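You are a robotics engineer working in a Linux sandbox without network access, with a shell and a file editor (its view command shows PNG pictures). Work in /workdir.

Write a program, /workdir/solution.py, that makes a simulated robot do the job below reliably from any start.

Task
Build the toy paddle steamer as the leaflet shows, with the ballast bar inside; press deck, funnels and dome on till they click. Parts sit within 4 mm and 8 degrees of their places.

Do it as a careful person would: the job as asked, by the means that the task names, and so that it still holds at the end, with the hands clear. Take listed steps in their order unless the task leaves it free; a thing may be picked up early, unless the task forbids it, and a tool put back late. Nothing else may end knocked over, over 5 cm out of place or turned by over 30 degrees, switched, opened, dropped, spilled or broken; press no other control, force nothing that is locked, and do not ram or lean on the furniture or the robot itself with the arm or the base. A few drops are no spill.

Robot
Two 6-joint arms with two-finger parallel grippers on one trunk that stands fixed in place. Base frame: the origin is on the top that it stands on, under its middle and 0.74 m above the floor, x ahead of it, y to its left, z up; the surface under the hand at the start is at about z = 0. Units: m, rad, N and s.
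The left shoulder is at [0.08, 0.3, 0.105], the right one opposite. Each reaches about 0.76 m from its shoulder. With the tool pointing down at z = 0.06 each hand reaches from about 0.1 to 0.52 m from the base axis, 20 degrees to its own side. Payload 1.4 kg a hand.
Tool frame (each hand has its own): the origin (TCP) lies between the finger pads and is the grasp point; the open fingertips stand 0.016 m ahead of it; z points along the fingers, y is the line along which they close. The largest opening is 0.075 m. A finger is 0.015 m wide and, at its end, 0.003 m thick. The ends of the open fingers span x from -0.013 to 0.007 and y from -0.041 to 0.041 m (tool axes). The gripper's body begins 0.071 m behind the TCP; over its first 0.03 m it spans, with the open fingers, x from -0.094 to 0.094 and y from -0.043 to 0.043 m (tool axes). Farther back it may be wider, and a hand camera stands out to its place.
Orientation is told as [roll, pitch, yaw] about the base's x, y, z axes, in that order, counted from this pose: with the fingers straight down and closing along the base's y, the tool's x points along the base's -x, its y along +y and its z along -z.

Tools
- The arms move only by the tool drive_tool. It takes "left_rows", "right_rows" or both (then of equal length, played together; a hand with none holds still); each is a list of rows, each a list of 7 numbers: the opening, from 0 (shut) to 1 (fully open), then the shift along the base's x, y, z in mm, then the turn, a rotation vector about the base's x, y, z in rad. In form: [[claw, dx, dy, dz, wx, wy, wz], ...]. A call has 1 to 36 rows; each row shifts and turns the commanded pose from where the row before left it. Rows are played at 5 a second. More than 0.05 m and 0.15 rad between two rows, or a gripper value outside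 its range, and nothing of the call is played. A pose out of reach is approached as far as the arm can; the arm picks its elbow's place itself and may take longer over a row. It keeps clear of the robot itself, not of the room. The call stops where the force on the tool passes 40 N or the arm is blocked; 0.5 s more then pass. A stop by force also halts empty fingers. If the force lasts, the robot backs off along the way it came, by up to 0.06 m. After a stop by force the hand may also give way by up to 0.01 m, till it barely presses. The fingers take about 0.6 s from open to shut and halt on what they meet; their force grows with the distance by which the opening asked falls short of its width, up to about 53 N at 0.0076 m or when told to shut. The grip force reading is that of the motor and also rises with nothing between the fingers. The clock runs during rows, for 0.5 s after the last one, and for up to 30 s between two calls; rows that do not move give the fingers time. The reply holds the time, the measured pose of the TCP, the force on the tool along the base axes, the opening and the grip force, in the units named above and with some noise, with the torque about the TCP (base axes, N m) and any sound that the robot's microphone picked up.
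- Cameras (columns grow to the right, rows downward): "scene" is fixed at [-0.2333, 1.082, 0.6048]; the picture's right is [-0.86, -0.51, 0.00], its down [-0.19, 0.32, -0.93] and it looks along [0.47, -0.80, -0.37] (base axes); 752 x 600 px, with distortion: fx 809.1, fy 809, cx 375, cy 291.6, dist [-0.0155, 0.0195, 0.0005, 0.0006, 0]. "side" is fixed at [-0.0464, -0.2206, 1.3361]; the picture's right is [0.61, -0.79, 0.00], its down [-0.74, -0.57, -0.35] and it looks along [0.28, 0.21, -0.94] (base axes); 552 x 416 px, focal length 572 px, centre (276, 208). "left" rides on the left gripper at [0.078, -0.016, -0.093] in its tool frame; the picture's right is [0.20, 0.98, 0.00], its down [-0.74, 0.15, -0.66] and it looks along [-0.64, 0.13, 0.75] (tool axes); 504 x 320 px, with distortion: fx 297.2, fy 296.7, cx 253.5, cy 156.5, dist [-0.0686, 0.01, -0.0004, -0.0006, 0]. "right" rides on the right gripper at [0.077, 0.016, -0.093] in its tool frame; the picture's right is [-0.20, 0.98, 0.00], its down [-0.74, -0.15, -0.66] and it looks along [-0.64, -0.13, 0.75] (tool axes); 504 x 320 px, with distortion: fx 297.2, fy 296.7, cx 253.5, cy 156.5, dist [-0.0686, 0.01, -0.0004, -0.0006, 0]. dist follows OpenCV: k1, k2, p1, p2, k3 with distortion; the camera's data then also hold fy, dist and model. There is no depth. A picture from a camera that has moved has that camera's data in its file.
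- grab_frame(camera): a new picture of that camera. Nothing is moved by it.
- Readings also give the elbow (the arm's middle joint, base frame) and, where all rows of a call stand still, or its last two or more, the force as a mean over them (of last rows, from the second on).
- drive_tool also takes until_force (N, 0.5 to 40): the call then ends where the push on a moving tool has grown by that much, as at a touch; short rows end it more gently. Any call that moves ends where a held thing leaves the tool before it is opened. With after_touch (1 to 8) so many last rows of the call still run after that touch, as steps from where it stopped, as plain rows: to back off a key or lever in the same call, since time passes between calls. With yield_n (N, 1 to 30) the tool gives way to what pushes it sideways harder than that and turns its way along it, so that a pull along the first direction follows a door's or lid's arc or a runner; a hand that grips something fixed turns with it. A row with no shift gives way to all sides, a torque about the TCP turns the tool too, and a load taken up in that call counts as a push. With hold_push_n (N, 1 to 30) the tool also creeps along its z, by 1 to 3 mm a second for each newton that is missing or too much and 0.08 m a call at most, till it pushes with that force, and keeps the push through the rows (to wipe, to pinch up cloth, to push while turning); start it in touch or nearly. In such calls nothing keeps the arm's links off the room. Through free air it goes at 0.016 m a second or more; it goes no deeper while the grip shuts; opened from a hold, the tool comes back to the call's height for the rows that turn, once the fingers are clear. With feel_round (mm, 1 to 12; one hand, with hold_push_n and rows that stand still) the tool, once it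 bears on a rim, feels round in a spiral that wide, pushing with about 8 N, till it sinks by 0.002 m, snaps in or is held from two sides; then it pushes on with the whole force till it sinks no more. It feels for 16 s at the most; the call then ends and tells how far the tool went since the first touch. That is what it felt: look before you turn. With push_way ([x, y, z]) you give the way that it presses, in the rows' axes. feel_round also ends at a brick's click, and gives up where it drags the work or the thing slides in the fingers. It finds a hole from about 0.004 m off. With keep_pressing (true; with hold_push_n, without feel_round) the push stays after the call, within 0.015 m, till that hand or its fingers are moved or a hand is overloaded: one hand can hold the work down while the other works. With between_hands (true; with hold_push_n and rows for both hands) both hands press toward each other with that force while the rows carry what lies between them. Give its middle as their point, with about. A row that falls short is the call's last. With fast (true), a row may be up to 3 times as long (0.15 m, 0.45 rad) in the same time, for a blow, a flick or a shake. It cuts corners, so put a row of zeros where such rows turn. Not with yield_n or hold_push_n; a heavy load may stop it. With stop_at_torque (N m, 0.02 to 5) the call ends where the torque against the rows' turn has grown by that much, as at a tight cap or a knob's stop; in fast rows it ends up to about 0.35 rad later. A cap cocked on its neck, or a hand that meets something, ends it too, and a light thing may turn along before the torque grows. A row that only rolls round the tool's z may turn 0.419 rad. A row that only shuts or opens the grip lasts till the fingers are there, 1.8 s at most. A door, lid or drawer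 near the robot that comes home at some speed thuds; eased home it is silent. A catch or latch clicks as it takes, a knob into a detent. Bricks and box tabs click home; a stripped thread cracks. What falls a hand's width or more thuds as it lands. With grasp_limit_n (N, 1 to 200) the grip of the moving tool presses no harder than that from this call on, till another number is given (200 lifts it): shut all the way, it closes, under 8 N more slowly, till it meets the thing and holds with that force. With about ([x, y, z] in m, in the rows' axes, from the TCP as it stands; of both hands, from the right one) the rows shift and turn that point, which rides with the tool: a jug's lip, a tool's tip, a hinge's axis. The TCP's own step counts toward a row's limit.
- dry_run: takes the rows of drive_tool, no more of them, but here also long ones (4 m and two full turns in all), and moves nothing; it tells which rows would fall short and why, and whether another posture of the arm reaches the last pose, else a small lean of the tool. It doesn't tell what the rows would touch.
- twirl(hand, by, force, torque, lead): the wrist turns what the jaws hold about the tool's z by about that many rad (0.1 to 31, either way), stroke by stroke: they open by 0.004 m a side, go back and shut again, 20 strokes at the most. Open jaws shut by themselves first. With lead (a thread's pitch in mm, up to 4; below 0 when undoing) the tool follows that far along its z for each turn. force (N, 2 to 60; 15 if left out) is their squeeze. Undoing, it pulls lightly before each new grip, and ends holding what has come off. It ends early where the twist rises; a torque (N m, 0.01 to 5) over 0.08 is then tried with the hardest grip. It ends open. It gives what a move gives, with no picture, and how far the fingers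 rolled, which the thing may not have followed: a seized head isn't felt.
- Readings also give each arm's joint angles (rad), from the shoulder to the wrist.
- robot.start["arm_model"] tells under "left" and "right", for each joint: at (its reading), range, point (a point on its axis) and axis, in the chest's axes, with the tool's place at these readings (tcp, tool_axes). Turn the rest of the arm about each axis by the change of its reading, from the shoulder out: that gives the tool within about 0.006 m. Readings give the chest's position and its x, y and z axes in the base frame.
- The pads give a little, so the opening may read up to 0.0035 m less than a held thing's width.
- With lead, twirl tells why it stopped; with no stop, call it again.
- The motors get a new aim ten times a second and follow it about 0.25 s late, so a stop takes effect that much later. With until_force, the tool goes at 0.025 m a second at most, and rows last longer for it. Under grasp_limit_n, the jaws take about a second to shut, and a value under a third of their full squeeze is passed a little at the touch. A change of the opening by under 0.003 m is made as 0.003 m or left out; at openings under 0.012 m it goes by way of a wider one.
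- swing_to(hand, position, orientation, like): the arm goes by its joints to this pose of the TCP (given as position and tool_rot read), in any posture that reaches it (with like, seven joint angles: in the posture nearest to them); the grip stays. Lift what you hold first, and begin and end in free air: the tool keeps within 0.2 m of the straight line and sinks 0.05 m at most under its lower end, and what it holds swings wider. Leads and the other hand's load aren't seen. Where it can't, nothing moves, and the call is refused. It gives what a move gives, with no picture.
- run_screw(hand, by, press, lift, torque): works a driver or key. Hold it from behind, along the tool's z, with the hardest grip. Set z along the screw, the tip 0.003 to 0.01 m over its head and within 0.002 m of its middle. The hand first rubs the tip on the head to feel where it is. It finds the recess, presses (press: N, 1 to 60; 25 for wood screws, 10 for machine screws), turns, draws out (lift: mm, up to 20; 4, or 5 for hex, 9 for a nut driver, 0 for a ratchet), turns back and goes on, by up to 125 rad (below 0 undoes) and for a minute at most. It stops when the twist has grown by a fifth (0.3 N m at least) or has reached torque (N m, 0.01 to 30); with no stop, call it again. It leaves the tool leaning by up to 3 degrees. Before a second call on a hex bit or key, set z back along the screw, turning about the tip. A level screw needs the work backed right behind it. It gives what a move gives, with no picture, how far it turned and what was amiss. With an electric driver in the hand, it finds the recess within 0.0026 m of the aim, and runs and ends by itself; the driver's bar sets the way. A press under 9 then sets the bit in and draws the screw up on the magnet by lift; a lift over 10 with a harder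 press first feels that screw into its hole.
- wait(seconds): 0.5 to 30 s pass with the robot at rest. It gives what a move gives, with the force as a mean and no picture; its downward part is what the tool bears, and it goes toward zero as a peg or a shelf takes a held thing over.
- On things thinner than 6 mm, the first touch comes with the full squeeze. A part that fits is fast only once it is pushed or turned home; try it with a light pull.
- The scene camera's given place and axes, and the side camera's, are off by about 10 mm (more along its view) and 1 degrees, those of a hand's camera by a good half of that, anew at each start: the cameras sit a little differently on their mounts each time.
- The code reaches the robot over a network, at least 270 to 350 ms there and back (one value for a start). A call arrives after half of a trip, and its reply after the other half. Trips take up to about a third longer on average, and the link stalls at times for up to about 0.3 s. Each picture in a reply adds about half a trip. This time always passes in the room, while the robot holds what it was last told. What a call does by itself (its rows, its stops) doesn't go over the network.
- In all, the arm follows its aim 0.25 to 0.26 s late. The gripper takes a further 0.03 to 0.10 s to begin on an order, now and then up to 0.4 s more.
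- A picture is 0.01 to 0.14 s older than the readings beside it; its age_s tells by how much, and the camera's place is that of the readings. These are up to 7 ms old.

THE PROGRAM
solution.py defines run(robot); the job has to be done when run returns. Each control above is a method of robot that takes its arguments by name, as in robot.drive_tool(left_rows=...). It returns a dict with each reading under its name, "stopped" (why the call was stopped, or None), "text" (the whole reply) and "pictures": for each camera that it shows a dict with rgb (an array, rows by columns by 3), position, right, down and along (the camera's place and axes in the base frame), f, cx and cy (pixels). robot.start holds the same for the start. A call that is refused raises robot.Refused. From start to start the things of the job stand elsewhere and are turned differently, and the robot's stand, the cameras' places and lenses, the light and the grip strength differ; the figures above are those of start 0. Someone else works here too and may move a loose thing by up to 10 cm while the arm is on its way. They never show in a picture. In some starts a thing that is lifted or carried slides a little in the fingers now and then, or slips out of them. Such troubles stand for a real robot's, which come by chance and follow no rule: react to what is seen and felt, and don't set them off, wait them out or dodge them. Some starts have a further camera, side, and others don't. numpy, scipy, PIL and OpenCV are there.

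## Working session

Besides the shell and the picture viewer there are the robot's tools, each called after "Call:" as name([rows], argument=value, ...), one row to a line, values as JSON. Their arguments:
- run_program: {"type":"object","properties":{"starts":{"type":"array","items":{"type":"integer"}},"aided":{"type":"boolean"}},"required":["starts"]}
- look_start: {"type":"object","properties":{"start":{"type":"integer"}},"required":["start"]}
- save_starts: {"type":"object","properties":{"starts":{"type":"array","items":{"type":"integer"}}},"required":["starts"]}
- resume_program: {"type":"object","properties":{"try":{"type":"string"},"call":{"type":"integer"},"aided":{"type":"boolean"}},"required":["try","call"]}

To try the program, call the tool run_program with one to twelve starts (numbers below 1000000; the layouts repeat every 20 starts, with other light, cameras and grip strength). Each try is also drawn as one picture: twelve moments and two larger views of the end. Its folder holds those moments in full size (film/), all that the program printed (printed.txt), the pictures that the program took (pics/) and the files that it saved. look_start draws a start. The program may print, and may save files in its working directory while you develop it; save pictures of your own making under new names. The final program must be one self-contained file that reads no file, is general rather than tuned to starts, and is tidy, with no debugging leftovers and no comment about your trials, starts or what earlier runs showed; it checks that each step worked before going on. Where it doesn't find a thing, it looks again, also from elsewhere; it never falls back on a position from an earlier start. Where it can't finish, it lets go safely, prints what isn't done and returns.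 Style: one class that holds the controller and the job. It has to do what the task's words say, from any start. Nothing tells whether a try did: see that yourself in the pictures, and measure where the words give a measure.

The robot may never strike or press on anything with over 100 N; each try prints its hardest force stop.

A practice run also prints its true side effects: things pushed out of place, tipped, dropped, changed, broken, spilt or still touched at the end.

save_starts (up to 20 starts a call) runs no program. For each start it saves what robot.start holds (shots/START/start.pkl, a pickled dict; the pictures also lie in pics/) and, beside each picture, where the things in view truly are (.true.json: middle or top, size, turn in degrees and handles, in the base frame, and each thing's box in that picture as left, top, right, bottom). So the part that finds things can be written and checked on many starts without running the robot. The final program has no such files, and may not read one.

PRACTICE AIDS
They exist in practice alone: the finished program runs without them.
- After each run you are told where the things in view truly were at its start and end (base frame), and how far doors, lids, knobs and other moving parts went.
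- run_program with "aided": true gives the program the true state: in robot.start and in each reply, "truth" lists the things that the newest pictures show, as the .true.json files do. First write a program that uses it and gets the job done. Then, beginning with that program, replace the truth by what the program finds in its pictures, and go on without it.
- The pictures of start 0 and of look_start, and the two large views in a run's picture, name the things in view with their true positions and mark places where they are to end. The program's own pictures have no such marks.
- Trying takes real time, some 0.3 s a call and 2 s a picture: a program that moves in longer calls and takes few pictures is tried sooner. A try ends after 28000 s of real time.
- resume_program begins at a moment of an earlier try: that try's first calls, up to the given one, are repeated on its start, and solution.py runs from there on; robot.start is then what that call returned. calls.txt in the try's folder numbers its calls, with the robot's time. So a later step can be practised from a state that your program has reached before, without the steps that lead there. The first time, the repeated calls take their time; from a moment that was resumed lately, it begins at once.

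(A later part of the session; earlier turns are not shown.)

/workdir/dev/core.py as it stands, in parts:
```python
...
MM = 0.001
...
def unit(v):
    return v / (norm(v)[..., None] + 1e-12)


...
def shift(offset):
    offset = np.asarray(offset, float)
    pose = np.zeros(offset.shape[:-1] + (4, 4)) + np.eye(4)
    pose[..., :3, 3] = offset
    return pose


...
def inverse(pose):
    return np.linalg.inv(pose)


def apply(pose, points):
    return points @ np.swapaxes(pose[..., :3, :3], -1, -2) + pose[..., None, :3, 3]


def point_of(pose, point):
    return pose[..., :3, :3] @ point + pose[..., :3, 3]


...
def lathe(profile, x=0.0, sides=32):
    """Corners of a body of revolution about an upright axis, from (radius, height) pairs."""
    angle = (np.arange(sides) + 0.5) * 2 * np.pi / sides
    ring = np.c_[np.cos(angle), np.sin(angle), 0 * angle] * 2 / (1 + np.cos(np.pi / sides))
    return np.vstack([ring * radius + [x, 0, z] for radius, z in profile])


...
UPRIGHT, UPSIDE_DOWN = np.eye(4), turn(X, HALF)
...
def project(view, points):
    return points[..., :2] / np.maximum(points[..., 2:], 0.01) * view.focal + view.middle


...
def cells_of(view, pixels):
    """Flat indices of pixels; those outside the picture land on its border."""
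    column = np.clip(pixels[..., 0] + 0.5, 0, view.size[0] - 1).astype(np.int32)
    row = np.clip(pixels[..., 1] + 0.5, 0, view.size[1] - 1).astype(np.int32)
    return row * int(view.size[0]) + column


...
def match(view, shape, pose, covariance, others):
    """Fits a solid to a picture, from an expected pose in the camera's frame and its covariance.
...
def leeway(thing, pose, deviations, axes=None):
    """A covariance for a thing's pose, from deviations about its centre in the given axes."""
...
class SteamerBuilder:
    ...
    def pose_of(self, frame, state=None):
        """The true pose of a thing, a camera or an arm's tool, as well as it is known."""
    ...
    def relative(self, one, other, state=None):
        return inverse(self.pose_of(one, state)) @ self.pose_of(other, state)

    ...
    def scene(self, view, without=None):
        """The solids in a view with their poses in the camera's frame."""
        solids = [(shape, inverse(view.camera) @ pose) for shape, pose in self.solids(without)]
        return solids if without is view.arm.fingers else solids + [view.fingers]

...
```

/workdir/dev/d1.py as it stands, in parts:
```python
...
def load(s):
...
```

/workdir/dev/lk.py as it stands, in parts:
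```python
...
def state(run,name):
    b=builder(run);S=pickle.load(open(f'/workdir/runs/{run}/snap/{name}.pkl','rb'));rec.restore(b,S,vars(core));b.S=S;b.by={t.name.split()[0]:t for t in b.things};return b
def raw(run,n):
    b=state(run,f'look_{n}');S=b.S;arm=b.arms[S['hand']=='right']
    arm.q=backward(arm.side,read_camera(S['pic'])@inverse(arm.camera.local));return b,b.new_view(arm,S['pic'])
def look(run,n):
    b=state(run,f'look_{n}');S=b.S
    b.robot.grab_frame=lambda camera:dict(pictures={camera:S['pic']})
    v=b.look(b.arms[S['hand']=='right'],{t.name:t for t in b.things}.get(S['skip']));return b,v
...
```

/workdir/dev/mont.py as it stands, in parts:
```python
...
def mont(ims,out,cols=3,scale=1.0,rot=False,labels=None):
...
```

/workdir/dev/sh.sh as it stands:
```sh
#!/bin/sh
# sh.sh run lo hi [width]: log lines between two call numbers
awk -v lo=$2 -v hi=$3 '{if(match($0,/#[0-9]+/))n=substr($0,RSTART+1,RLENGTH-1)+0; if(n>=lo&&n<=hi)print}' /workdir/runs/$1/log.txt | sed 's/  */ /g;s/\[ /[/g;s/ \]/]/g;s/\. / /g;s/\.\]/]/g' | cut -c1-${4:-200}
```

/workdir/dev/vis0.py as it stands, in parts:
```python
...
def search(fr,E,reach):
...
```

```bash
cd /workdir/dev; export OMP_NUM_THREADS=1; sh sh.sh 021_start43 222 262 190 | grep -v "^ *glide\|set_open\|line_up" | head -40; grep -n "examine barrel\|plan barrel" ../runs/021_start43/log.txt | sed 's/  */ /g' | cut -c1-170; cat zm.py
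```

```text
 look right #222 hull:0.67/2/354 wheel:0.77/1/79 deck:0.71/2/199 lifebu:0.84/1/52 funnel:0.89/1/48
 inspect lifebuoy right #222x4 None off [0.2 -0.7 0.7] 15 [289.7 58.7 53.6] y-89 t1 truth [290 59 54] y-103 t0 est-true [-0.3 -0.3 -0.4]
> mount barrel #222 t=507
 > locate barrel #222 t=507
 look right barrel #224 wheelh:0.92/1/179
 look right barrel #226 wheelh:0.90/3/165
 recognise barrel #226 0.86:79@162,-395 0.84:72@158,-421 0.83:71@161,-395 0.84:70@159,-421
 examine barrel #226x4 True [159 -408.9 10.6] y-7 t90 truth [162 -409 10] y173 t90 est-true [-3 0.1 0.6] [3s]
 plan barrel #226 right cost 6.96 w20 tilt 10 stop (array([286 , -293 , 19.5]), np.float64(0.0)) [4s]
 > pick_up barrel #226 t=524
 look right #228 barrel:0.72/7/130
 look right #231 barrel:0.73/6/157
 > carry right #235 t=550
 > set_down right #236 t=554
 look right #237 barrel:0.74/2/139 wheelh:0.87/8/163 | inhand [-0.7 -0 0.2] [0.4 -26.8 -1.9] off [217.3 -13.6 -21.7] 1546
 sink right #241x3 False left 28.6 F[-4.2 0.6 9.3] w19.7
 > let_go right #241 t=562
> mount barrel #244 t=568
 > locate barrel #244 t=568
 look right barrel #246 wheelh:0.85/3/118 mast:0.89/0/63
 look right barrel #248 roof:0.93/0/51
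 recognise barrel #248 0.82:68@282,-316 0.83:67@282,-316 0.79:66@282,-290
 examine barrel #248x4 True [282.1 -303.2 19.6] y179 t90 truth [284 -304 20] y-180 t90 est-true [-1.9 0.8 -0.4]
 plan barrel #248 right cost 3.86 w20 tilt 33 stop None
 > pick_up barrel #248 t=576
 look right #250 barrel:0.79/4/112 roof:0.82/3/87 wheelh:0.90/2/161
 look right #253 barrel:0.80/6/156 roof:0.90/3/49 wheelh:0.96/1/96
 > carry right deck #257 t=598
 > enter right 0.0125 #258 t=605
 look right #259 hull:0.56/4/189 deck:0.69/6/212 barrel:0.68/1/127 | inhand [0.2 -0 -0.3] [1.3 9.5 -2.1] off [2.4 -1.1 26.1] 24
224: examine barrel #226x4 True [ 159. -408.9 10.6] y-7 t90 truth [ 162. -409. 10.] y173 t90 est-true [-3. 0.1 0.6] [3s]
225: plan barrel #226 right cost 6.96 w20 tilt 10 stop (array([ 286. , -293. , 19.5]), np.float64(0.0)) [4s]
247: examine barrel #248x4 True [ 282.1 -303.2 19.6] y179 t90 truth [ 284. -304. 20.] y-180 t90 est-true [-1.9 0.8 -0.4]
248: plan barrel #248 right cost 3.86 w20 tilt 33 stop None
459: examine barrel #525x4 True [313. -76. 65.2] y-89 t1 truth [314. -77. 62.] y89 t180 est-true [-1. 1. 3.2]
460: plan barrel #525 right cost 0.01 w20 tilt 1 stop None
774: examine barrel #944x5 True [313. -79.8 63.4] y-73 t1 truth [314. -78. 62.] y90 t180 est-true [-1. -1.8 1.4]
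775: plan barrel #944 right cost 0.31 w20 tilt 1 stop None
1071: examine barrel #1343x4 True [ 284.6 -295.2 22. ] y0 t180 truth [ 285. -295. 22.] y-167 t180 est-true [-0.4 -0.2 0. ]
1072: plan barrel #1343 right cost 16.75 w20 tilt 0 stop (array([406., -76., 35.]), np.float64(-1.0)) [5s]
1094: examine barrel #1366x4 True [402.7 -75.6 22. ] y-0 t180 truth [404. -74. 22.] y-167 t180 est-true [-1.3 -1.6 0. ]
1095: plan barrel #1366 left cost 27.30 w20 tilt 40 stop (array([209.5, 295.2, 19.5]), np.float64(0.0)) [4s]
1117: examine barrel #1391x4 True [218.9 282.1 19.6] y32 t90 truth [220. 282. 20.] y33 t90 est-true [-1.1 0.1 -0.4] [3s]
1118: plan barrel #1391 left cost 6.98 w20 tilt 0 stop (array([416. , 241. , 19.5]), np.float64(0.0)) [4s]
1140: examine barrel #1414x4 True [415.1 254. 19.7] y-179 t90 truth [416. 254. 20.] y-179 t90 est-true [-0.9 0. -0.3]
1141: plan barrel #1414 left cost 2.99 w20 tilt 40 stop None
"""zm.py run n[:name]...: zoom on a thing, raw and with its model"""
from lk import *
ims=[]
for a in sys.argv[1:]:
    if 'start' in a:run=a;continue
    n,*nm=a.split(':');b,v=look(run,int(n));t=b.by[nm[0]] if nm else v.arm.load;print(a,told(b))
    px=project(v,apply(b.relative(v.arm.camera,t),t.shape.corners));c=(px.max(0)+px.min(0))/2;r=int((px.max(0)-px.min(0)).max()/2+(int(nm[1]) if len(nm)>1 else 14))
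    k=max(2,round(240/r))
    for th in ([],None):
        im=np.pad(draw(b,v,k,th),((400*k,400*k),(400*k,400*k),(0,0)));x,y=((c+400)*k).astype(int)
        ims.append(cv2.resize(im[y-r*k:y+r*k,x-r*k:x+r*k],(480,480),interpolation=cv2.INTER_AREA))
mont(ims,'../v/a.png',4,1,rot=True)
```

```bash
cd /workdir; cat src/d_vision.py
```

```text
# ---------------------------------------------------------------------------------------------
# Seeing: solid models are matched to the edges and colours of a picture
# ---------------------------------------------------------------------------------------------

DIRECTIONS = 8          # edges are sorted into so many directions
FAINT = 3.0             # grey levels per pixel at which an edge counts half
UNSEEN = 0.3            # what a point scores where it is hidden or outside the picture
SWELLING = 0.4          # pixels by which an outline may seem too wide or too narrow
FEWEST_POINTS = 12      # an outline with fewer points is not matched
MODEL_ERROR = np.array([0.15, 0.15, 0.15, 1.5, 1.5, 1.5]) * 0.001     # of a matched pose, in m and rad
GLINT_ERROR = np.array([0.3, 0.3, 2, 30, 30, 10]) * 0.001             # more of it for steel, z away from the eye
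SCATTER = np.random.default_rng(0).normal(size=(600, 6))


def ramp(value, low, high):
    return np.clip((value - low) / (high - low), 0, 1)


def paint_maps(rgb):
    """For each paint, how well every pixel agrees with it, from 0.1 to 1."""
    exposure = -np.log(1 - np.clip(rgb, 1, 255) / 270)
    hue, colour, value = cv2.split(cv2.cvtColor(exposure, cv2.COLOR_RGB2HSV))
    light = value / np.median(value)
    colour = colour * value / (value + 0.03)
    glare = 0.5 * ramp(value, 1.8, 2.4)

    def tint(middle, width, pale, strong):
        off = np.abs((hue - middle + 180) % 360 - 180)
        return np.maximum(ramp(off, width + 8, width) * ramp(colour, pale, strong), glare)

    maps = np.ones((BULK + 1, *value.shape), np.float32)
    maps[RED] = tint(0, 8, 0.2, 0.45)
    maps[ORANGE] = tint(19, 7, 0.4, 0.65)
    maps[YELLOW] = tint(42, 10, 0.45, 0.7)
    maps[GREEN] = tint(120, 35, 0.15, 0.35)
    maps[BLUE] = tint(230, 23, 0.22, 0.45)
    maps[WOOD] = tint(36, 9, 0.15, 0.35)
    maps[GREY] = ramp(colour, 0.55, 0.25)
    maps[WHITE] = maps[GREY] * ramp(light, 0.2, 0.45)
    maps[BLACK] = ramp(light, 0.9, 0.5)
    maps[HOLE] = ramp(light, 1.1, 0.7)
    maps[NOTHING] = 1 - 0.7 * (maps[[RED, GREEN, BLUE]].max(axis=0) - glare)
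    return 0.1 + 0.9 * maps


def edge_strength(across, along):
    """From the squared slopes of the picture across and along a line: is there an edge?"""
    return across / (across + 3 * along + FAINT**2)


def colour_cast(picture):
    """The colour of grey in a picture that shows much of the work board and the fingers."""
    pixels = picture["rgb"][::4, ::4].reshape(-1, 3) + 1.0
    warmth = np.log(pixels[:, 0] / pixels[:, 2])
    pale = (np.abs(warmth) < 0.6) & (pixels.min(axis=1) > 30) & (pixels.max(axis=1) < 250)
    low, high = np.percentile(warmth[pale], [15, 45])
    grey = pixels[pale & (warmth >= low) & (warmth <= high)].mean(axis=0)
    return grey / grey.mean()


def prepare(picture, grey):
    """A picture without lens distortion and colour cast, with its slopes, edges and paints."""
    focal = np.array([picture["f"], picture.get("fy", picture["f"])])
    middle = np.array([picture["cx"], picture["cy"]])
    lens = np.vstack([np.c_[np.diag(focal), middle], [0, 0, 1]])
    size = picture["rgb"].shape[1::-1]
    bent = cv2.initUndistortRectifyMap(lens, np.array(picture.get("dist", [0] * 5), float), None,
                                       lens, size, cv2.CV_32FC1)
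    rgb = cv2.remap(np.float32(picture["rgb"] / grey), *bent, cv2.INTER_CUBIC,
                    borderMode=cv2.BORDER_REPLICATE)
    rgb = cv2.GaussianBlur(rgb, (0, 0), 0.6)
    tones = rgb @ np.float32([[0.3, 0.59, 0.11], [0.35, -0.29, -0.06], [-0.12, -0.23, 0.35]]).T
    right, down = [cv2.Scharr(tones, -1, *order, scale=1 / 32) for order in ((1, 0), (0, 1))]
    products = np.stack([(a * b).sum(axis=2) for a, b in ((right, right), (right, down), (down, down))])
    angle = np.arange(DIRECTIONS, dtype=np.float32) * np.pi / DIRECTIONS
    across = np.tensordot(np.c_[np.cos(angle)**2, np.sin(2 * angle), np.sin(angle)**2], products, 1)
    return Record(focal=focal, middle=middle, size=np.array(size), slopes=(right, down),
                  edges=np.float16(edge_strength(across, np.roll(across, DIRECTIONS // 2, axis=0))),
                  paints=np.float16(paint_maps(rgb)), widened={})


def project(view, points):
    return points[..., :2] / np.maximum(points[..., 2:], 0.01) * view.focal + view.middle


def rays_of(view, pixels):
    return np.c_[(pixels - view.middle) / view.focal, np.ones(len(pixels))]


def inside(view, pixels, margin=3):
    return ((pixels > margin) & (pixels < view.size - 1 - margin)).all(axis=-1)


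def cells_of(view, pixels):
    """Flat indices of pixels; those outside the picture land on its border."""
    column = np.clip(pixels[..., 0] + 0.5, 0, view.size[0] - 1).astype(np.int32)
    row = np.clip(pixels[..., 1] + 0.5, 0, view.size[1] - 1).astype(np.int32)
    return row * int(view.size[0]) + column


def look_up(maps, layers, cells):
    return maps.take(cells + layers * maps[0].size)


def cast(view, scene, rays):
    """Where rays from the camera meet a list of (solid, pose): depth, paint, normal and which."""
    depth, normal = np.full(len(rays), 9.0), np.zeros((len(rays), 3))
    paint, owner = np.full(len(rays), NOTHING), np.full(len(rays), -1)
    ways = unit(rays)
    for number, (shape, pose) in enumerate(scene):
        centres = apply(pose, shape.centres)
        near = (centres**2).sum(axis=1)[:, None] - (centres @ ways.T)**2 < shape.radii[:, None]**2
        eye, local = -pose[:3, 3] @ pose[:3, :3], rays @ pose[:3, :3]
        for index in np.flatnonzero(near.any(axis=1)):
            planes, some = shape.pieces[index].planes, np.flatnonzero(near[index])
            facing = local[some] @ planes[:, :3].T + 1e-12
            far = -(planes[:, :3] @ eye + planes[:, 3]) / facing
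            entries = np.where(facing < 0, far, -9)
            entry, leave = entries.max(axis=1), np.where(facing > 0, far, 9).min(axis=1)
            hit = (entry > 0) & (entry < leave) & (entry < depth[some])
            some = some[hit]
            depth[some], paint[some], owner[some] = entry[hit], shape.pieces[index].paint, number
            normal[some] = planes[entries[hit].argmax(axis=1), :3] @ pose[:3, :3].T
    paint[(paint == STEEL) & (normal @ view.camera[2, :3] > 0.7)] = GREY
    return depth, paint, normal, owner


def outline(view, shape, pose, others=(), step=3.0):
    """Points on the edges of a solid that the camera can see, `step` pixels apart."""
    eye = -pose[:3, 3] @ pose[:3, :3]
    facing = np.einsum("eki,ei->ek", shape.beside, eye - shape.ends[:, 0]) > 0
    ends = shape.ends[(facing[:, 0] != facing[:, 1]) | (shape.sharp & facing[:, 0])]
    lengths = norm(np.diff(project(view, apply(pose, ends)), axis=1)[:, 0]).clip(1e-9, 900)
    marks = np.r_[0, np.cumsum(lengths)]
    along = np.arange(step / 2, marks[-1], step)
    edge = np.searchsorted(marks, along) - 1
    tangents = ends[edge, 1] - ends[edge, 0]
    points = ends[edge, 0] + tangents * ((along - marks[edge]) / lengths[edge])[:, None]
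    placed = apply(pose, points)
    shown = inside(view, project(view, placed)) & (placed[:, 2] > 0.03)
    points, tangents, distance = points[shown], unit(tangents[shown]), placed[shown, 2]
    pixels, normals = pixels_and_normals(view, pose, points, tangents)

    probes = np.vstack([pixels + normals * offset for offset in (0, -0.6, 0.6, -2.5, 2.5)])
    met = cast(view, [(shape, pose), *others], rays_of(view, probes))
    depth, paint, normal, owner = [found.reshape(5, len(points), *found.shape[1:]) for found in met]
    folded = (normal[1] * normal[2]).sum(axis=1) < 0.8
    painted = (paint[1] != paint[2]) & (paint[1:3] != BULK).all(axis=0)
    hidden = (depth[0] < distance - 0.0003) | ((owner > 0) & (depth < distance - 0.003)).any(axis=0)
    stepped = np.abs(depth[1] - depth[2]) > 0.004
    keep = (painted | (folded | stepped) & (paint[1] != FINGER)) & ~hidden
    broad = paint[1:3] == paint[3:]
    mirrored = (paint[1:3] == STEEL).any(axis=0) & (paint[1:3] != GREY).all(axis=0)
    weights = np.where(painted & ~mirrored, 1, 0.4) * np.where(broad.all(axis=0), 1, 0.4)
    dark = np.isin(paint, (BLACK, HOLE)).astype(float)
    brighter = np.where(painted, dark[1] - dark[2], (normal[2] - normal[1]) @ view.camera[2, :3])
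    return Record(points=points[keep], tangents=tangents[keep], pixels=pixels[keep],
                  normals=normals[keep], paints=np.where(broad, paint[1:3], BULK)[:, keep],
                  weights=weights[keep], brighter=brighter[keep].round(),
                  outward=((owner[1] == 0) * 1.0 - (owner[2] == 0))[keep])


def pixels_and_normals(view, pose, points, tangents):
    pixels = project(view, apply(pose, points))
    along = unit(project(view, apply(pose, points + tangents * 1e-4)) - pixels)
    return pixels, along[..., ::-1] * [-1, 1]


def pixel_slopes(view, pose, line):
    """How far each outline point moves across its edge with each of the pose's six numbers."""
    placed = apply(pose, line.points)
    sideways = line.normals * view.focal / placed[:, 2:]
    away = -(sideways * placed[:, :2]).sum(axis=1) / placed[:, 2]
    slopes = np.c_[sideways, away] @ pose[:3, :3]
    return np.c_[slopes, np.cross(line.points, slopes)]


def support(view, line, pixels, normals, slack, free=None):
    """For many placings of an outline, the share of it with fitting edges and paints close by."""
    slack = 1 if slack < 2 else 3 if slack < 5 else 7
    if slack not in view.widened:
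        disc = cv2.getStructuringElement(cv2.MORPH_ELLIPSE, (2 * slack + 1,) * 2)
        view.widened[slack] = np.stack([cv2.blur(cv2.dilate(np.uint8(255 * layer), disc), disc.shape)
                                        for layer in (*view.paints, *view.edges.clip(0, 1))])
    maps, cells = view.widened[slack], cells_of(view, pixels)
    direction = np.round(np.arctan2(normals[:, 1], normals[:, 0]) * DIRECTIONS / np.pi).astype(int)
    score = np.float32(255.0**-3)
    for layers in (*line.paints, len(view.paints) + direction % DIRECTIONS):
        score = score * look_up(maps, layers, cells)
    shown = inside(view, pixels) if free is None else free.take(cells)
    return np.where(shown, score, UNSEEN) @ line.weights / line.weights.sum()


def rough_match(view, line, pose, covariance, doubt):
    """Tries many poses that the covariance allows, closing in on the best of them."""
    some = slice(None, None, len(line.points) // 120 + 1)
    few = Record(paints=line.paints[:, some], weights=line.weights[some])
    root = np.linalg.cholesky(covariance)
    best = np.zeros((1, 6))
    for scale in (1.2, 0.5, 0.2):
        tried = np.vstack([best, np.resize(best, SCATTER.shape) + scale * SCATTER])
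        pixels = project(view, apply(pose @ motion(tried @ root.T), line.points[some]))
        score = 60 * support(view, few, pixels, line.normals[some], doubt * scale / 2)
        best = tried[np.argsort((tried**2).sum(axis=1) / 2 - score)[:12]]
    return pose @ motion(root @ best[0])


def edges_near(view, line, reach):
    """The strongest edges on a short line across each outline point: offsets and strengths."""
    offsets = np.arange(-reach - 1, reach + 2)
    pixels = np.float32(line.pixels[:, None] + line.normals[:, None] * offsets[:, None])
    right, down = [cv2.remap(slope, pixels, None, cv2.INTER_CUBIC) for slope in view.slopes]
    cos, sin = line.normals.T[:, :, None, None]
    rise = cos * right + sin * down
    across, along = norm(rise), norm(cos * down - sin * right)
    before, here, after = across[:, :-2], across[:, 1:-1], across[:, 2:]
    strength = edge_strength(here**2, along[:, 1:-1]**2) * ((here > before) & (here >= after))
    strength[rise[:, 1:-1, 0] * line.brighter[:, None] < 0] *= 0.15
    places = offsets[1:-1] + ((before - after) / np.minimum(before - 2 * here + after, -1e-6) / 2).clip(-1, 1)
    for paints, side in zip(line.paints, (-2, 2)):
        beside = line.pixels[:, None] + line.normals[:, None] * (places[..., None] + side)
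        strength = strength * look_up(view.paints, paints[:, None], cells_of(view, beside))
    strength = strength * np.sqrt(here / ((here * strength).max(axis=1, keepdims=True) + 1e-6)).clip(0, 1)
    best = np.argsort(-strength, axis=1)[:, :3]
    return np.take_along_axis(places, best, 1), np.take_along_axis(strength, best, 1)


def fine_match(view, line, pose, offset, stiffness, width, tries):
    """Pulls an outline onto the edges within about `width` pixels, from several starts at once.

    `offset` is how far the pose already is from the expected one, `stiffness` what draws it back.
    Shading makes a thing look a little fatter or thinner; that is a seventh unknown.
    """
    places, strengths = edges_near(view, line, int(3 * width))
    slopes = np.c_[pixel_slopes(view, pose, line), line.outward]
    offset, stiffness = np.r_[offset, 0], block_diag(stiffness, SWELLING**-2)
    loose = inverse(stiffness + 2 * slopes.T @ slopes / len(slopes) / width**2)
    steps = SCATTER[:tries, :6] @ np.linalg.cholesky(loose).T[:6]
    steps[0] = 0
    for blur in np.geomspace(0.8 * width, max(0.3 * width, 0.8), 7):
        misses = places - (steps @ slopes.T)[..., None]
        shares = strengths * np.exp(-0.5 * (misses / blur)**2)
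        found = shares.sum(axis=2)
        trust = 0.5 / blur * line.weights / (found + 0.15)
        information = (slopes.T * (trust * found)[:, None]) @ slopes
        pull = (trust * (shares * misses).sum(axis=2)) @ slopes - (offset + steps) @ stiffness
        steps = steps + np.linalg.solve(information + stiffness, pull[..., None])[..., 0]
    length = line.weights.sum()
    share = (strengths * np.exp(-0.5 * misses**2)).sum(axis=2).clip(0, 0.7) @ line.weights / (0.7 * length)
    surprise = ((offset + steps) @ stiffness * (offset + steps)).sum(axis=1)
    best = np.argmax(share - surprise / 200)
    told, mixed = information[best, :6, :6], information[best, 6, :6]
    told = told - np.outer(mixed, mixed) / (information[best, 6, 6] + stiffness[6, 6])
    return Record(pose=pose @ motion(steps[best, :6]), information=told, surprise=surprise[best],
                  length=length, share=share[best])


def match(view, shape, pose, covariance, others):
    """Fits a solid to a picture, from an expected pose in the camera's frame and its covariance.

    Gives the pose, what the picture tells about it (an information matrix), how far it is from
    the expected one, the length of the outline and the share of it that was found; or None if
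    too little of the solid is in sight.
    """
    line = outline(view, shape, pose, others)
    if len(line.points) < FEWEST_POINTS:
        return None
    slopes = pixel_slopes(view, pose, line)
    doubt = np.sqrt(((slopes @ covariance) * slopes).sum(axis=1).mean())
    fit = Record(pose=rough_match(view, line, pose, covariance, doubt) if doubt > 2.5 else pose)
    for width, tries in [(5.0, 24)] * int(doubt > 5) + [(2.6, 24), (1.4, 1)]:
        if fit.pose is not pose:
            line = outline(view, shape, fit.pose, others)
        if len(line.points) < FEWEST_POINTS:
            return None
        offset = vector_of(inverse(pose) @ fit.pose)
        fit = fine_match(view, line, fit.pose, offset, inverse(covariance), width, tries)
    return fit


def free_pixels(view, scene):
    """A mask of the pixels that none of the solids covers, without the picture's border."""
    covered = np.zeros(view.size[::-1], np.uint8)
    for shape, pose in scene:
        for part in shape.pieces:
            pixels = project(view, apply(pose, part.corners)).round().astype(np.int32)
            cv2.fillConvexPoly(covered, cv2.convexHull(pixels), 1)
    return cv2.dilate(covered, np.ones((5, 5)), borderValue=1) == 0


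def sketch(view, shape, pose):
    """A coarse outline of a solid as seen from about that side, with dots of paint inside it."""
    side = tuple(np.round(5 * unit(-pose[:3, 3] @ pose[:3, :3] - shape.centre)).astype(int))
    key = side, np.argmax(np.abs((view.camera @ pose)[2, :3]))
    if key not in shape.sketches:
        facing = (shift([0, 0, shape.radius * view.focal[0] / 50])
                  @ swing(unit(np.array(side)), DOWN) @ shift(-shape.centre))
        view = Record(**{**vars(view), "camera": view.camera @ pose @ inverse(facing)})
        step = len(outline(view, shape, facing).points) / 20
        line = shape.sketches[key] = outline(view, shape, facing, step=step)
        rays = rays_of(view, view.middle + 35 * SCATTER[:, :2])
        depth, paint = cast(view, [(shape, facing)], rays)[:2]
        some = np.flatnonzero(paint != NOTHING)[:24]
        line.dots, line.dot_paints = apply(inverse(facing), rays[some] * depth[some, None]), paint[some]
    return shape.sketches[key]


def resting(shape, rest):
    """The pose of a solid that lies that way on the plane z = 0, over the origin."""
    centre = point_of(rest, shape.centre)
    return shift([-centre[0], -centre[1], -apply(rest, shape.corners)[:, 2].min()]) @ rest


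def headings(thing, rest, count):
    """Turns about the vertical, a full circle in `count` steps, but only those that differ."""
    same = np.sum((rest @ thing.twins @ rest.T)[:, 2, 2] > 0.999)
    return turn(Z, np.arange(max(count // same, 1)) * 2 * np.pi / count)


def seed_pixels(view, paint, size, free):
    """Pixels where a thing of that paint and radius may be: with edges both ways around them."""
    around = np.ones((2 * int(size) + 5,) * 2, np.uint8)
    edged = np.stack([cv2.dilate(np.uint8(free & (layer > 0.75)), around) for layer in view.edges])
    cornered = (edged & np.roll(edged, DIRECTIONS // 2, axis=0)).any(axis=0)
    painted = cv2.blur(np.float32(np.where(free, view.paints[paint], 0.3)), (int(size * 0.4) + 1,) * 2) > 0.5
    painted = cv2.dilate(np.uint8(painted), np.ones((int(size) + 3,) * 2, np.uint8))
    stride = int(np.clip(0.07 * size + 1.5, 2, 6))
    return np.argwhere((painted & cornered)[::stride, ::stride])[:, ::-1] * stride


def guesses(view, thing, rests, free, allowed):
    """Slides a thing's outline over a picture, in every heading; gives (score, pose) pairs.

    `free` masks the pixels that no known thing covers; `allowed` tells of places on the board's
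    level whether the thing may be there.
    """
    shape, eye, to_camera = thing.shape, view.camera[:3, 3], inverse(view.camera)
    size = shape.radius * view.focal[0] / max(eye[2], 0.12)
    seeds = seed_pixels(view, shape.pieces[0].paint, size, free)
    rays = rays_of(view, seeds) @ view.camera[:3, :3].T
    seeds, rays = seeds[rays[:, 2] < -0.3], rays[rays[:, 2] < -0.3]
    found = []
    for rest in rests:
        lying = headings(thing, rest, 36) @ lifted(resting(shape, rest), BOARD_TOP)
        height = point_of(lying[0], shape.centre)[2]
        places = (eye + rays * (height - eye[2]) / rays[:, 2:]) * [1, 1, 0]
        tiles = np.where(allowed(places), (seeds // 80) @ [1, 100], -1)
        for tile in np.unique(tiles[tiles >= 0]):
            some = np.flatnonzero(tiles == tile)
            middle = some[np.argmin(norm(seeds[some] - seeds[some].mean(axis=0)))]
            steps = np.float32(seeds[some] - seeds[middle])[:, None]
            for pose in lying:
                seen = to_camera @ shift(places[middle]) @ pose
                line = sketch(view, shape, seen)
                dots = cells_of(view, np.float32(project(view, apply(seen, line.dots))) + steps)
                filled = np.where(free.take(dots), look_up(view.paints, line.dot_paints, dots), 0.5).mean(axis=1)
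                fair = np.flatnonzero(filled > 0.52)
                if len(fair):
                    pixels, normals = pixels_and_normals(view, seen, line.points, line.tangents)
                    pixels = np.float32(pixels) + steps[fair]
                    scores = filled[fair] * support(view, line, pixels, normals, 0.07 * size, free)
                    found.append((scores.max(), shift(places[some[fair[scores.argmax()]]]) @ pose))
    return found


def gap(thing, one, other):
    """How far a thing's corners are apart in two poses, at most, with its best twin."""
    corners = thing.shape.corners[::len(thing.shape.corners) // 24 + 1]
    return norm(apply(one @ thing.twins, corners) - apply(other, corners)).max(axis=1).min()


def merit(fit):
    """The share of the outline that was found, less a fine for being far from the expected."""
    return fit.share - max(fit.surprise - 12, 0) / 80


def learned(shared, doubt, fit):
    """By how much a match shrinks a covariance that has `shared` in common with the pose."""
    less = shared @ np.linalg.solve(np.eye(6) + fit.information @ doubt, fit.information) @ shared.T
    return (less + less.T) / 2


def leeway(thing, pose, deviations, axes=None):
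    """A covariance for a thing's pose, from deviations about its centre in the given axes."""
    frame = shift(thing.shape.centre)
    frame[:3, :3] = pose[:3, :3].T if axes is None else pose[:3, :3].T @ axes[:3, :3]
    covariance = spread(frame, deviations)
    if is_round(thing):
        covariance[5] = covariance[:, 5] = 0
    return covariance + 1e-10 * np.eye(6)


def match_error(thing, pose):
    """The covariance that is left of even the best match, for a pose in the camera's frame."""
    glint = leeway(thing, pose, GLINT_ERROR, swing(-DOWN, unit(pose[:3, 3])))
    return np.diag(MODEL_ERROR**2) + is_steel(thing) * glint


def is_steel(thing):
    return thing.shape.pieces[0].paint == STEEL


def is_round(thing):
    return len(getattr(thing, "twins", ())) >= len(ROUND)
```

```bash
cd /workdir/dev; export OMP_NUM_THREADS=1; cat > zr.py <<'E'
"""zr.py run n[:name]...: small raw zooms"""
from lk import *
ims=[]
for a in sys.argv[1:]:
    if 'start' in a:run=a;continue
    n,*nm=a.split(':');b,v=raw(run,int(n));t=b.by[nm[0]] if nm else v.arm.load
    px=project(v,apply(b.relative(v.arm.camera,t),t.shape.corners));c=(px.max(0)+px.min(0))/2;r=int((px.max(0)-px.min(0)).max()/2+(int(nm[1]) if len(nm)>1 else 10))
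    im=np.pad(np.uint8(v.rgb.clip(0,255)),((400,400),(400,400),(0,0)));x,y=(c+400).astype(int)
    ims.append(cv2.resize(im[y-r:y+r,x-r:x+r],(220,220),interpolation=cv2.INTER_CUBIC))
mont(ims,'../v/a.png',6,1,rot=True)
E
grep -o "look [a-z]* \(barrel \)\?#[0-9]*" ../runs/021_start43/log.txt | awk -F# '$2>1338&&$2<1440{printf $2" "}'; python zr.py 021_start43 224:barrel 226:barrel 228:barrel 231:barrel 237 246:barrel 248:barrel 250:barrel 253:barrel 259 523:barrel 525:barrel 1341:barrel 1343:barrel 1389:barrel 1391:barrel 1412:barrel 1414:barrel
```

```text
1341 1343 1345 1348 1354 1364 1366 1369 1372 1381 1389 1391 1393 1396 1403 1412 1414 1416 1419 1429 1432 1437 1439 
```

View /workdir/v/a.png

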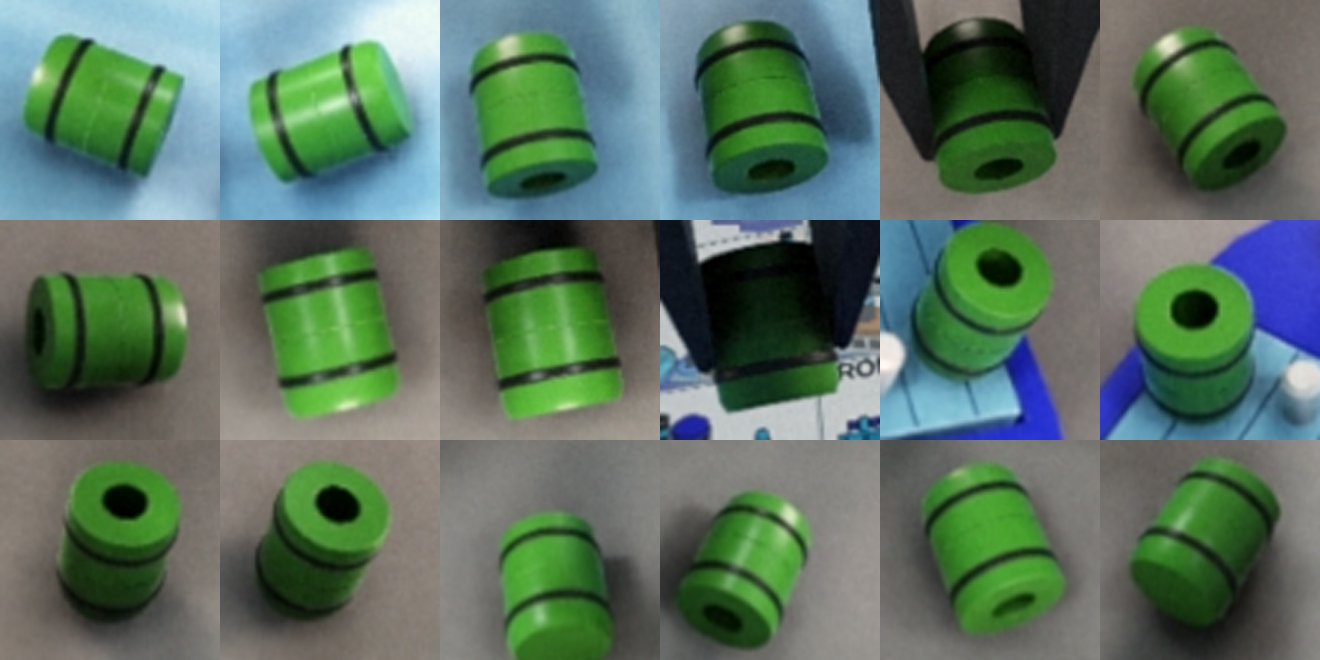

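```bash
cd /workdir/dev; export OMP_NUM_THREADS=1; cat > h1.py <<'E'
from lk import *
run='021_start43'
def ends(v,T):
    o=[]
    for z,s in((0,-1),(0.026,1)):
        P=inverse(v.camera)@T;c=point_of(P,[0,0,z]);f=-s*P[:3,2]@unit(c)
        g=[np.median(v.rgb[...,1].take(cells_of(v,project(v,apply(P,lathe([(r,z*1000)])*MM))))) for r in(1.5,7)]
        o.append('%s facing %.2f mid %.0f rim %.0f'%('HOLE' if s<0 else 'flat',f,*g))
    return o
for plan,looks in((226,(224,226)),(248,(246,248)),(525,(523,525)),(1391,(1389,1391)),(1414,(1412,1414))):
    b=state(run,f'plan_{plan}');t=b.by['barrel'];T=b.pose_of(t)
    for n in looks:
        b,v=look(run,n);P=inverse(v.camera)@T;f=match(v,t.shape,P,leeway(t,T,v.error),b.scene(v,t))
        F=P@shift([0,0,.026])@UPSIDE_DOWN;g=match(v,t.shape,F,leeway(t,v.camera@F,v.error),b.scene(v,t))
        print(n,ends(v,v.camera@f.pose),'%.2f/%d flipped %.2f/%d'%(f.share,f.length,g.share,g.length))
E
python h1.py; sh sh.sh 021_start43 257 300 210 | grep "foot_err\|sink" | head -8;  sh sh.sh 021_start43 1425 1470 210 | grep "foot_err\|sink" | head -8
```

```text
224 ['HOLE facing 0.05 mid 138 rim 151', 'flat facing -0.20 mid 192 rim 159'] 0.86/108 flipped 0.86/102
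226 ['HOLE facing -0.31 mid 193 rim 145', 'flat facing 0.17 mid 183 rim 190'] 0.83/105 flipped 0.82/106
246 ['HOLE facing -0.53 mid 105 rim 132', 'flat facing 0.41 mid 14 rim 57'] 0.82/100 flipped 0.81/113
248 ['HOLE facing -0.37 mid 111 rim 80', 'flat facing 0.24 mid 23 rim 48'] 0.85/111 flipped 0.84/113
523 ['HOLE facing -0.80 mid 128 rim 87', 'flat facing 0.74 mid 30 rim 150'] 0.76/86 flipped 0.76/101
525 ['HOLE facing -0.87 mid 85 rim 83', 'flat facing 0.83 mid 20 rim 162'] 0.68/81 flipped 0.77/100
1389 ['HOLE facing -0.59 mid 159 rim 147', 'flat facing 0.49 mid 104 rim 109'] 0.84/102 flipped 0.74/115
1391 ['HOLE facing 0.47 mid 21 rim 63', 'flat facing -0.57 mid 153 rim 160'] 0.77/110 flipped 0.76/100
1412 ['HOLE facing 0.35 mid 77 rim 128', 'flat facing -0.47 mid 78 rim 148'] 0.85/127 flipped 0.87/118
1414 ['HOLE facing -0.51 mid 56 rim 107', 'flat facing 0.38 mid 65 rim 64'] 0.90/110 flipped 0.79/121
 sink right 0.07564 #280x3 False left 4.7 F[-2.3 -4.6 3.1] w19.7
 foot_error barrel #281 [-3.8 4.8 1.7] turn [16.1 4 -11.3] truth [304 -80 74] y95 t179 est-true [-1.8 0.7 0.8]
 sink right 0.07559 #290x3 False left 5.4 F[-2.3 -4.5 3.3] w19.7
 foot_error barrel #291 [-3.7 3.2 1.8] turn [10.8 13.5 -12.2] truth [304 -80 74] y94 t179 est-true [-1.1 -0.8 0.8]
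 sink left 0.07522 #1436x4 False left 4.0 F[-3.9 5.2 3.2] w19.9
 foot_error barrel #1437 [4.4 2.7 -0.1] turn [-17.7 -1.4 -2.9] truth [298 -86 74] y12 t1 est-true [-0.8 0.4 -1]
 sink left 0.07522 #1446x3 False left 3.9 F[-3.9 5.7 3.2] w19.9
 foot_error barrel #1447 [1.7 1 0.3] turn [-24.1 1 -11.1] truth [298 -85 74] y12 t1 est-true [-2.4 0.2 -0.7]
 sink left 0.07531 #1456x3 False left 4.2 F[-2.9 5.3 2.8] w19.9
 foot_error barrel #1457 [1.7 1.1 0.3] turn [-23.9 0.1 -11.6] truth [298 -85 74] y12 t1 est-true [-2.7 -1 -0.7]
 sink left 0.07529 #1469x3 False left 4.4 F[-3.2 4.5 3.3] w19.9
 foot_error barrel #1470 [3 1.1 0.1] turn [-20 3.3 4.2] truth [297 -85 74] y13 t1 est-true [-1.9 -1.2 -0.8]
```

```bash
cd /workdir/dev; sh sh.sh 021_start43 1426 1460 200;  sh sh.sh 021_start43 1460 1580 210 | grep "foot_err" | cut -c19-40,55-200; python - <<'E'
import pickle
for n in (1429,1437,1457,1500,1577):
    for m in range(n,n+9):
        try:S=pickle.load(open(f'../runs/021_start43/snap/look_{m}.pkl','rb'));break
        except:pass
    print(m,[(t['name'][4:],t['centre'],t['yaw']) for t in S['truth'] if t['name'] in('toy deck','toy barrel')])
E
```

```text
 glide left #1426 miss [-0.8 -0.7 -1.8 -0.8 1.4 -1.2] F[0.4 0.3 -4.4] w19.9
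 > carry left deck #1426 t=2619
 > enter left 0.0125 #1428 t=2628
 look left #1429 hull:0.86/2/217 deck:0.80/13/271 barrel:0.64/5/120 | inhand [0.3 -0.1 -1.4] [3.8 14.4 -4.4] off [-3.1 -3 22.4] 35
 line_up left #1431x2 miss [0.5 -0 1.7 6.7 12.2 0.4]
 look left #1432 hull:0.72/1/210 deck:0.74/14/273 barrel:0.64/4/121 | inhand [0.2 -0.1 -1.2] [2.9 18.9 -3.3] off [0.4 0.7 19.4] 11
 sink left 0.07522 #1436x4 False left 4.0 F[-3.9 5.2 3.2] w19.9
 look left #1437 hull:0.64/3/116 deck:0.66/17/186 barrel:0.62/5/127 | inhand [0.4 -0.2 -1.3] [2.6 26.7 -2.9] off [4.4 2.9 12.3] 18
 foot_error barrel #1437 [4.4 2.7 -0.1] turn [-17.7 -1.4 -2.9] truth [298 -86 74] y12 t1 est-true [-0.8 0.4 -1]
 line_up left 0.002 #1438 miss [-0.3 -0.1 1.9 -8.2 5.1 -5.8]
 look left #1439 hull:0.77/4/208 deck:0.79/10/249 barrel:0.67/5/123 | inhand [0.4 -0.1 -1.3] [2.1 22.5 -2.4] off [1 -1.2 21.2] 20
 line_up left #1442x3 miss [0.4 -0.1 -0.6 14.3 19.6 -0.3]
 look left #1443 hull:0.79/2/87 deck:0.68/16/215 barrel:0.68/5/125 | inhand [0.4 -0.1 -1.3] [4.1 22.5 -4.7] off [0.2 0.6 17.8] 19
 sink left 0.07522 #1446x3 False left 3.9 F[-3.9 5.7 3.2] w19.9
 look left #1447 hull:0.63/3/128 deck:0.56/20/274 barrel:0.67/5/131 | inhand [0.6 -0.2 -1.3] [1.8 29 -2] off [1.7 1.4 12.6] 24
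 foot_error barrel #1447 [1.7 1 0.3] turn [-24.1 1 -11.1] truth [298 -85 74] y12 t1 est-true [-2.4 0.2 -0.7]
 line_up left 0.002 #1448 miss [-0.5 1.2 -1 6.3 3.1 0.3]
 look left #1449 hull:0.49/9/236 deck:0.72/31/285 barrel:0.66/4/125 | inhand [0.3 -0.1 -1.1] [1.5 22.3 -1.8] off [-1.3 -0.1 16.7] 21
 line_up left #1452x3 miss [0.5 -0.3 -0.5 9.5 20.3 -6.1]
 look left #1453 hull:0.64/4/210 deck:0.74/15/270 barrel:0.67/4/127 | inhand [0.3 -0.1 -1.1] [1.7 20.8 -1.9] off [0.6 0.9 18.3] 15
 sink left 0.07531 #1456x3 False left 4.2 F[-2.9 5.3 2.8] w19.9
 look left #1457 hull:0.62/2/137 deck:0.56/18/275 barrel:0.66/4/128 | inhand [0.5 -0.2 -1.1] [2 28.7 -2.2] off [1.7 1.4 12.6] 24
 foot_error barrel #1457 [1.7 1.1 0.3] turn [-23.9 0.1 -11.6] truth [298 -85 74] y12 t1 est-true [-2.7 -1 -0.7]
 line_up left 0.002 #1458 miss [-0 0.8 -0.6 4.7 2.8 0.7]
 look left #1459 hull:0.51/12/230 deck:0.59/19/291 barrel:0.70/4/129 | inhand [0.4 -0.1 -1.1] [2.8 24.5 -3.2] off [-1.7 -0.1 17.6] 24
 #1470 [3 1.1 0.1] tur] truth [297 -85 74] y13 t1 est-true [-1.9 -1.2 -0.8]
 #1481 [2.6 1.4 -0.2] 8 5.3] truth [297 -85 74] y13 t1 est-true [-2.3 -0.7 -1]
 #1487 [2.3 0.8 -0.1] .9 5.5] truth [297 -84 74] y13 t1 est-true [-3.4 -1.8 -0.9]
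 #1498 [3.2 1.1 -0.1]  -4.2] truth [297 -86 74] y12 t0 est-true [-2.6 -0.3 -0.8]
 #1504 [2.7 1.1 -0.2]  -2.6] truth [297 -85 74] y12 t0 est-true [-2.7 -0.9 -0.9]
 #1510 [4 1.7 -0.2] tu8] truth [298 -86 74] y12 t0 est-true [-3.9 -1.1 -0.8]
 #1519 [3.2 0.8 -0.1] 1 1.7] truth [297 -86 74] y12 t1 est-true [-3.3 -0.2 -0.8]
 #1528 [3.8 2.2 -0.3] 3 2.3] truth [298 -86 74] y12 t1 est-true [-2.3 -0.6 -0.9]
 #1538 [3.6 1.2 -0.2] 1 -6.6] truth [297 -86 74] y12 t0 est-true [-2.3 -0.3 -0.8]
 #1546 [3.3 1.5 -0.3] 2 -3.8] truth [297 -86 74] y12 t0 est-true [-2.2 0.1 -1]
 #1557 [3.3 1.1 -0.2] 5 -4.1] truth [297 -86 74] y12 t0 est-true [-2.5 -0.1 -0.8]
 #1568 [4.6 2.2 0.4] t6 -3.6] truth [298 -87 74] y12 t0 est-true [-2.3 -0.1 -0.3]
 #1576 [2.5 0.2 -0.1]  -5] truth [297 -86 74] y12 t0 est-true [-2.9 0.7 -0.6]
1429 [('barrel', [0.293, -0.079, 0.084], 12.0), ('deck', [0.292, -0.006, 0.068], -89.0)]
1437 [('barrel', [0.298, -0.086, 0.074], 12.0), ('deck', [0.292, -0.006, 0.068], -89.0)]
1457 [('barrel', [0.298, -0.085, 0.074], 12.0), ('deck', [0.292, -0.006, 0.068], -89.0)]
1500 [('barrel', [0.296, -0.083, 0.079], 12.0), ('deck', [0.292, -0.007, 0.068], -89.0)]
1582 [('barrel', [0.282, 0.454, 0.252], 92.0), ('deck', [0.293, -0.007, 0.068], -89.0)]
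```

```bash
cd /workdir/dev; cat > taps.py <<'E'
import re,sys,glob,collections
D=collections.defaultdict(list)
for f in sorted(sum([glob.glob(f'/workdir/runs/{r}_*/log.txt') for r in sys.argv[1:]],[])):
    part=tilt=None;cur=None;n=0
    for l in open(f):
        m=re.search(r'#(\d+)',l);n=int(m[1]) if m else n
        if l.startswith('> mount'):part=l.split('#')[0].split()[-1]
        m=re.search(r'plan .* tilt (\d+)',l)
        if m:tilt=int(m[1])
        if cur and not l.startswith('  '):D[cur[0]].append('%s:t%d/%dx/%d%s'%(f.split('start')[1].split('/')[0],cur[1],cur[3],n-cur[2],cur[4]));cur=None
        if l.startswith((' > enter',' > edge_in')):cur=[part,tilt,n,0,'']
        if cur and 'EXC' in l:cur[4]='!'
        if cur and l.startswith('  sink'):cur[3]+=1
for k,v in D.items():print(k,' '.join(v))
E
python taps.py 021
```

```text
bar 40:t0/0x/9 41:t0/0x/9 41:t3/0x/9 42:t4/0x/9 43:t23/0x/9 44:t2/0x/9 46:t0/0x/9 47:t0/0x/9 48:t0/0x/9 49:t3/0x/9 50:t0/0x/9 52:t0/0x/9 56:t0/0x/9 56:t2/0x/9
wheel 40:t0/1x/18 40:t0/2x/24 41:t0/1x/10 41:t0/2x/19 42:t0/1x/8 42:t0/2x/14 43:t0/1x/11 43:t0/2x/23 44:t0/1x/14 44:t0/2x/16 46:t5/1x/7 46:t5/2x/13 47:t0/1x/21 47:t0/2x/18 48:t0/1x/10 48:t0/2x/28 49:t0/1x/13 49:t0/2x/12 50:t0/1x/13 50:t0/2x/16 52:t0/1x/12 52:t0/2x/15 56:t0/1x/16 56:t0/2x/18
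deck 40:t0/0x/9 41:t9/0x/9 42:t0/0x/9 43:t0/0x/9 44:t0/0x/9 46:t20/0x/1! 46:t20/0x/1! 46:t11/0x/9 47:t5/0x/9 48:t0/0x/9 49:t1/0x/9 50:t1/0x/9 52:t10/0x/9 56:t9/0x/9
lifebuoy 40:t22/2x/22 41:t38/0x/1! 41:t38/0x/1! 41:t10/2x/23 42:t10/2x/22 43:t24/2x/12 44:t20/2x/19 46:t9/2x/21 47:t6/2x/19 48:t9/2x/16 49:t2/2x/23 50:t0/2x/14 52:t39/3x/29 56:t11/2x/19
barrel 40:t0/2x/15 41:t10/2x/15 42:t0/2x/15 43:t33/16x/186! 43:t33/4x/40 43:t1/16x/184! 43:t1/16x/173! 43:t1/16x/184! 43:t1/16x/164! 43:t40/16x/149! 43:t40/16x/157! 44:t39/2x/14 46:t1/2x/13 47:t0/2x/17 48:t0/2x/18 49:t0/4x/56 50:t2/0x/9! 50:t2/1x/62! 50:t2/0x/9! 50:t2/0x/9! 50:t2/0x/9! 50:t2/0x/9! 50:t0/0x/9! 50:t0/0x/9! 50:t0/0x/27! 52:t0/2x/15 56:t10/2x/16
cabin 40:t0/2x/19 41:t1/1x/14! 41:t1/2x/12 42:t1/2x/21 44:t0/2x/13 47:t10/0x/1! 47:t10/2x/14 48:t10/2x/15 49:t10/2x/18 52:t0/2x/21 56:t0/0x/1! 56:t0/2x/18
roof 40:t20/0x/1! 40:t20/0x/1! 40:t20/0x/1! 40:t20/0x/1! 40:t20/2x/22 41:t20/2x/14 42:t11/0x/1! 42:t11/0x/1! 42:t10/3x/30 44:t20/0x/1! 44:t20/0x/1! 47:t9/0x/1! 47:t9/0x/1! 48:t10/0x/1! 48:t10/0x/1! 48:t9/2x/18 49:t10/0x/1! 49:t10/0x/1! 52:t20/0x/1! 52:t20/0x/1! 56:t20/2x/32
funnel 40:t40/1x/58! 41:t40/3x/22 41:t18/3x/34 42:t40/3x/31 42:t18/0x/6! 42:t18/7x/64 48:t40/4x/32 48:t40/2x/11 56:t18/0x/1! 56:t18/4x/52 56:t40/2x/17
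wheelhouse 41:t20/0x/9! 41:t20/0x/18! 41:t19/0x/18! 41:t19/0x/9! 41:t40/0x/18! 41:t40/0x/9! 41:t40/0x/18! 41:t40/0x/18! 42:t10/2x/24 48:t10/2x/12 56:t14/3x/40
dome 42:t20/2x/12 48:t10/2x/12 56:t30/3x/18
mast 42:t20/2x/17 48:t19/2x/26 56:t21/2x/35
```

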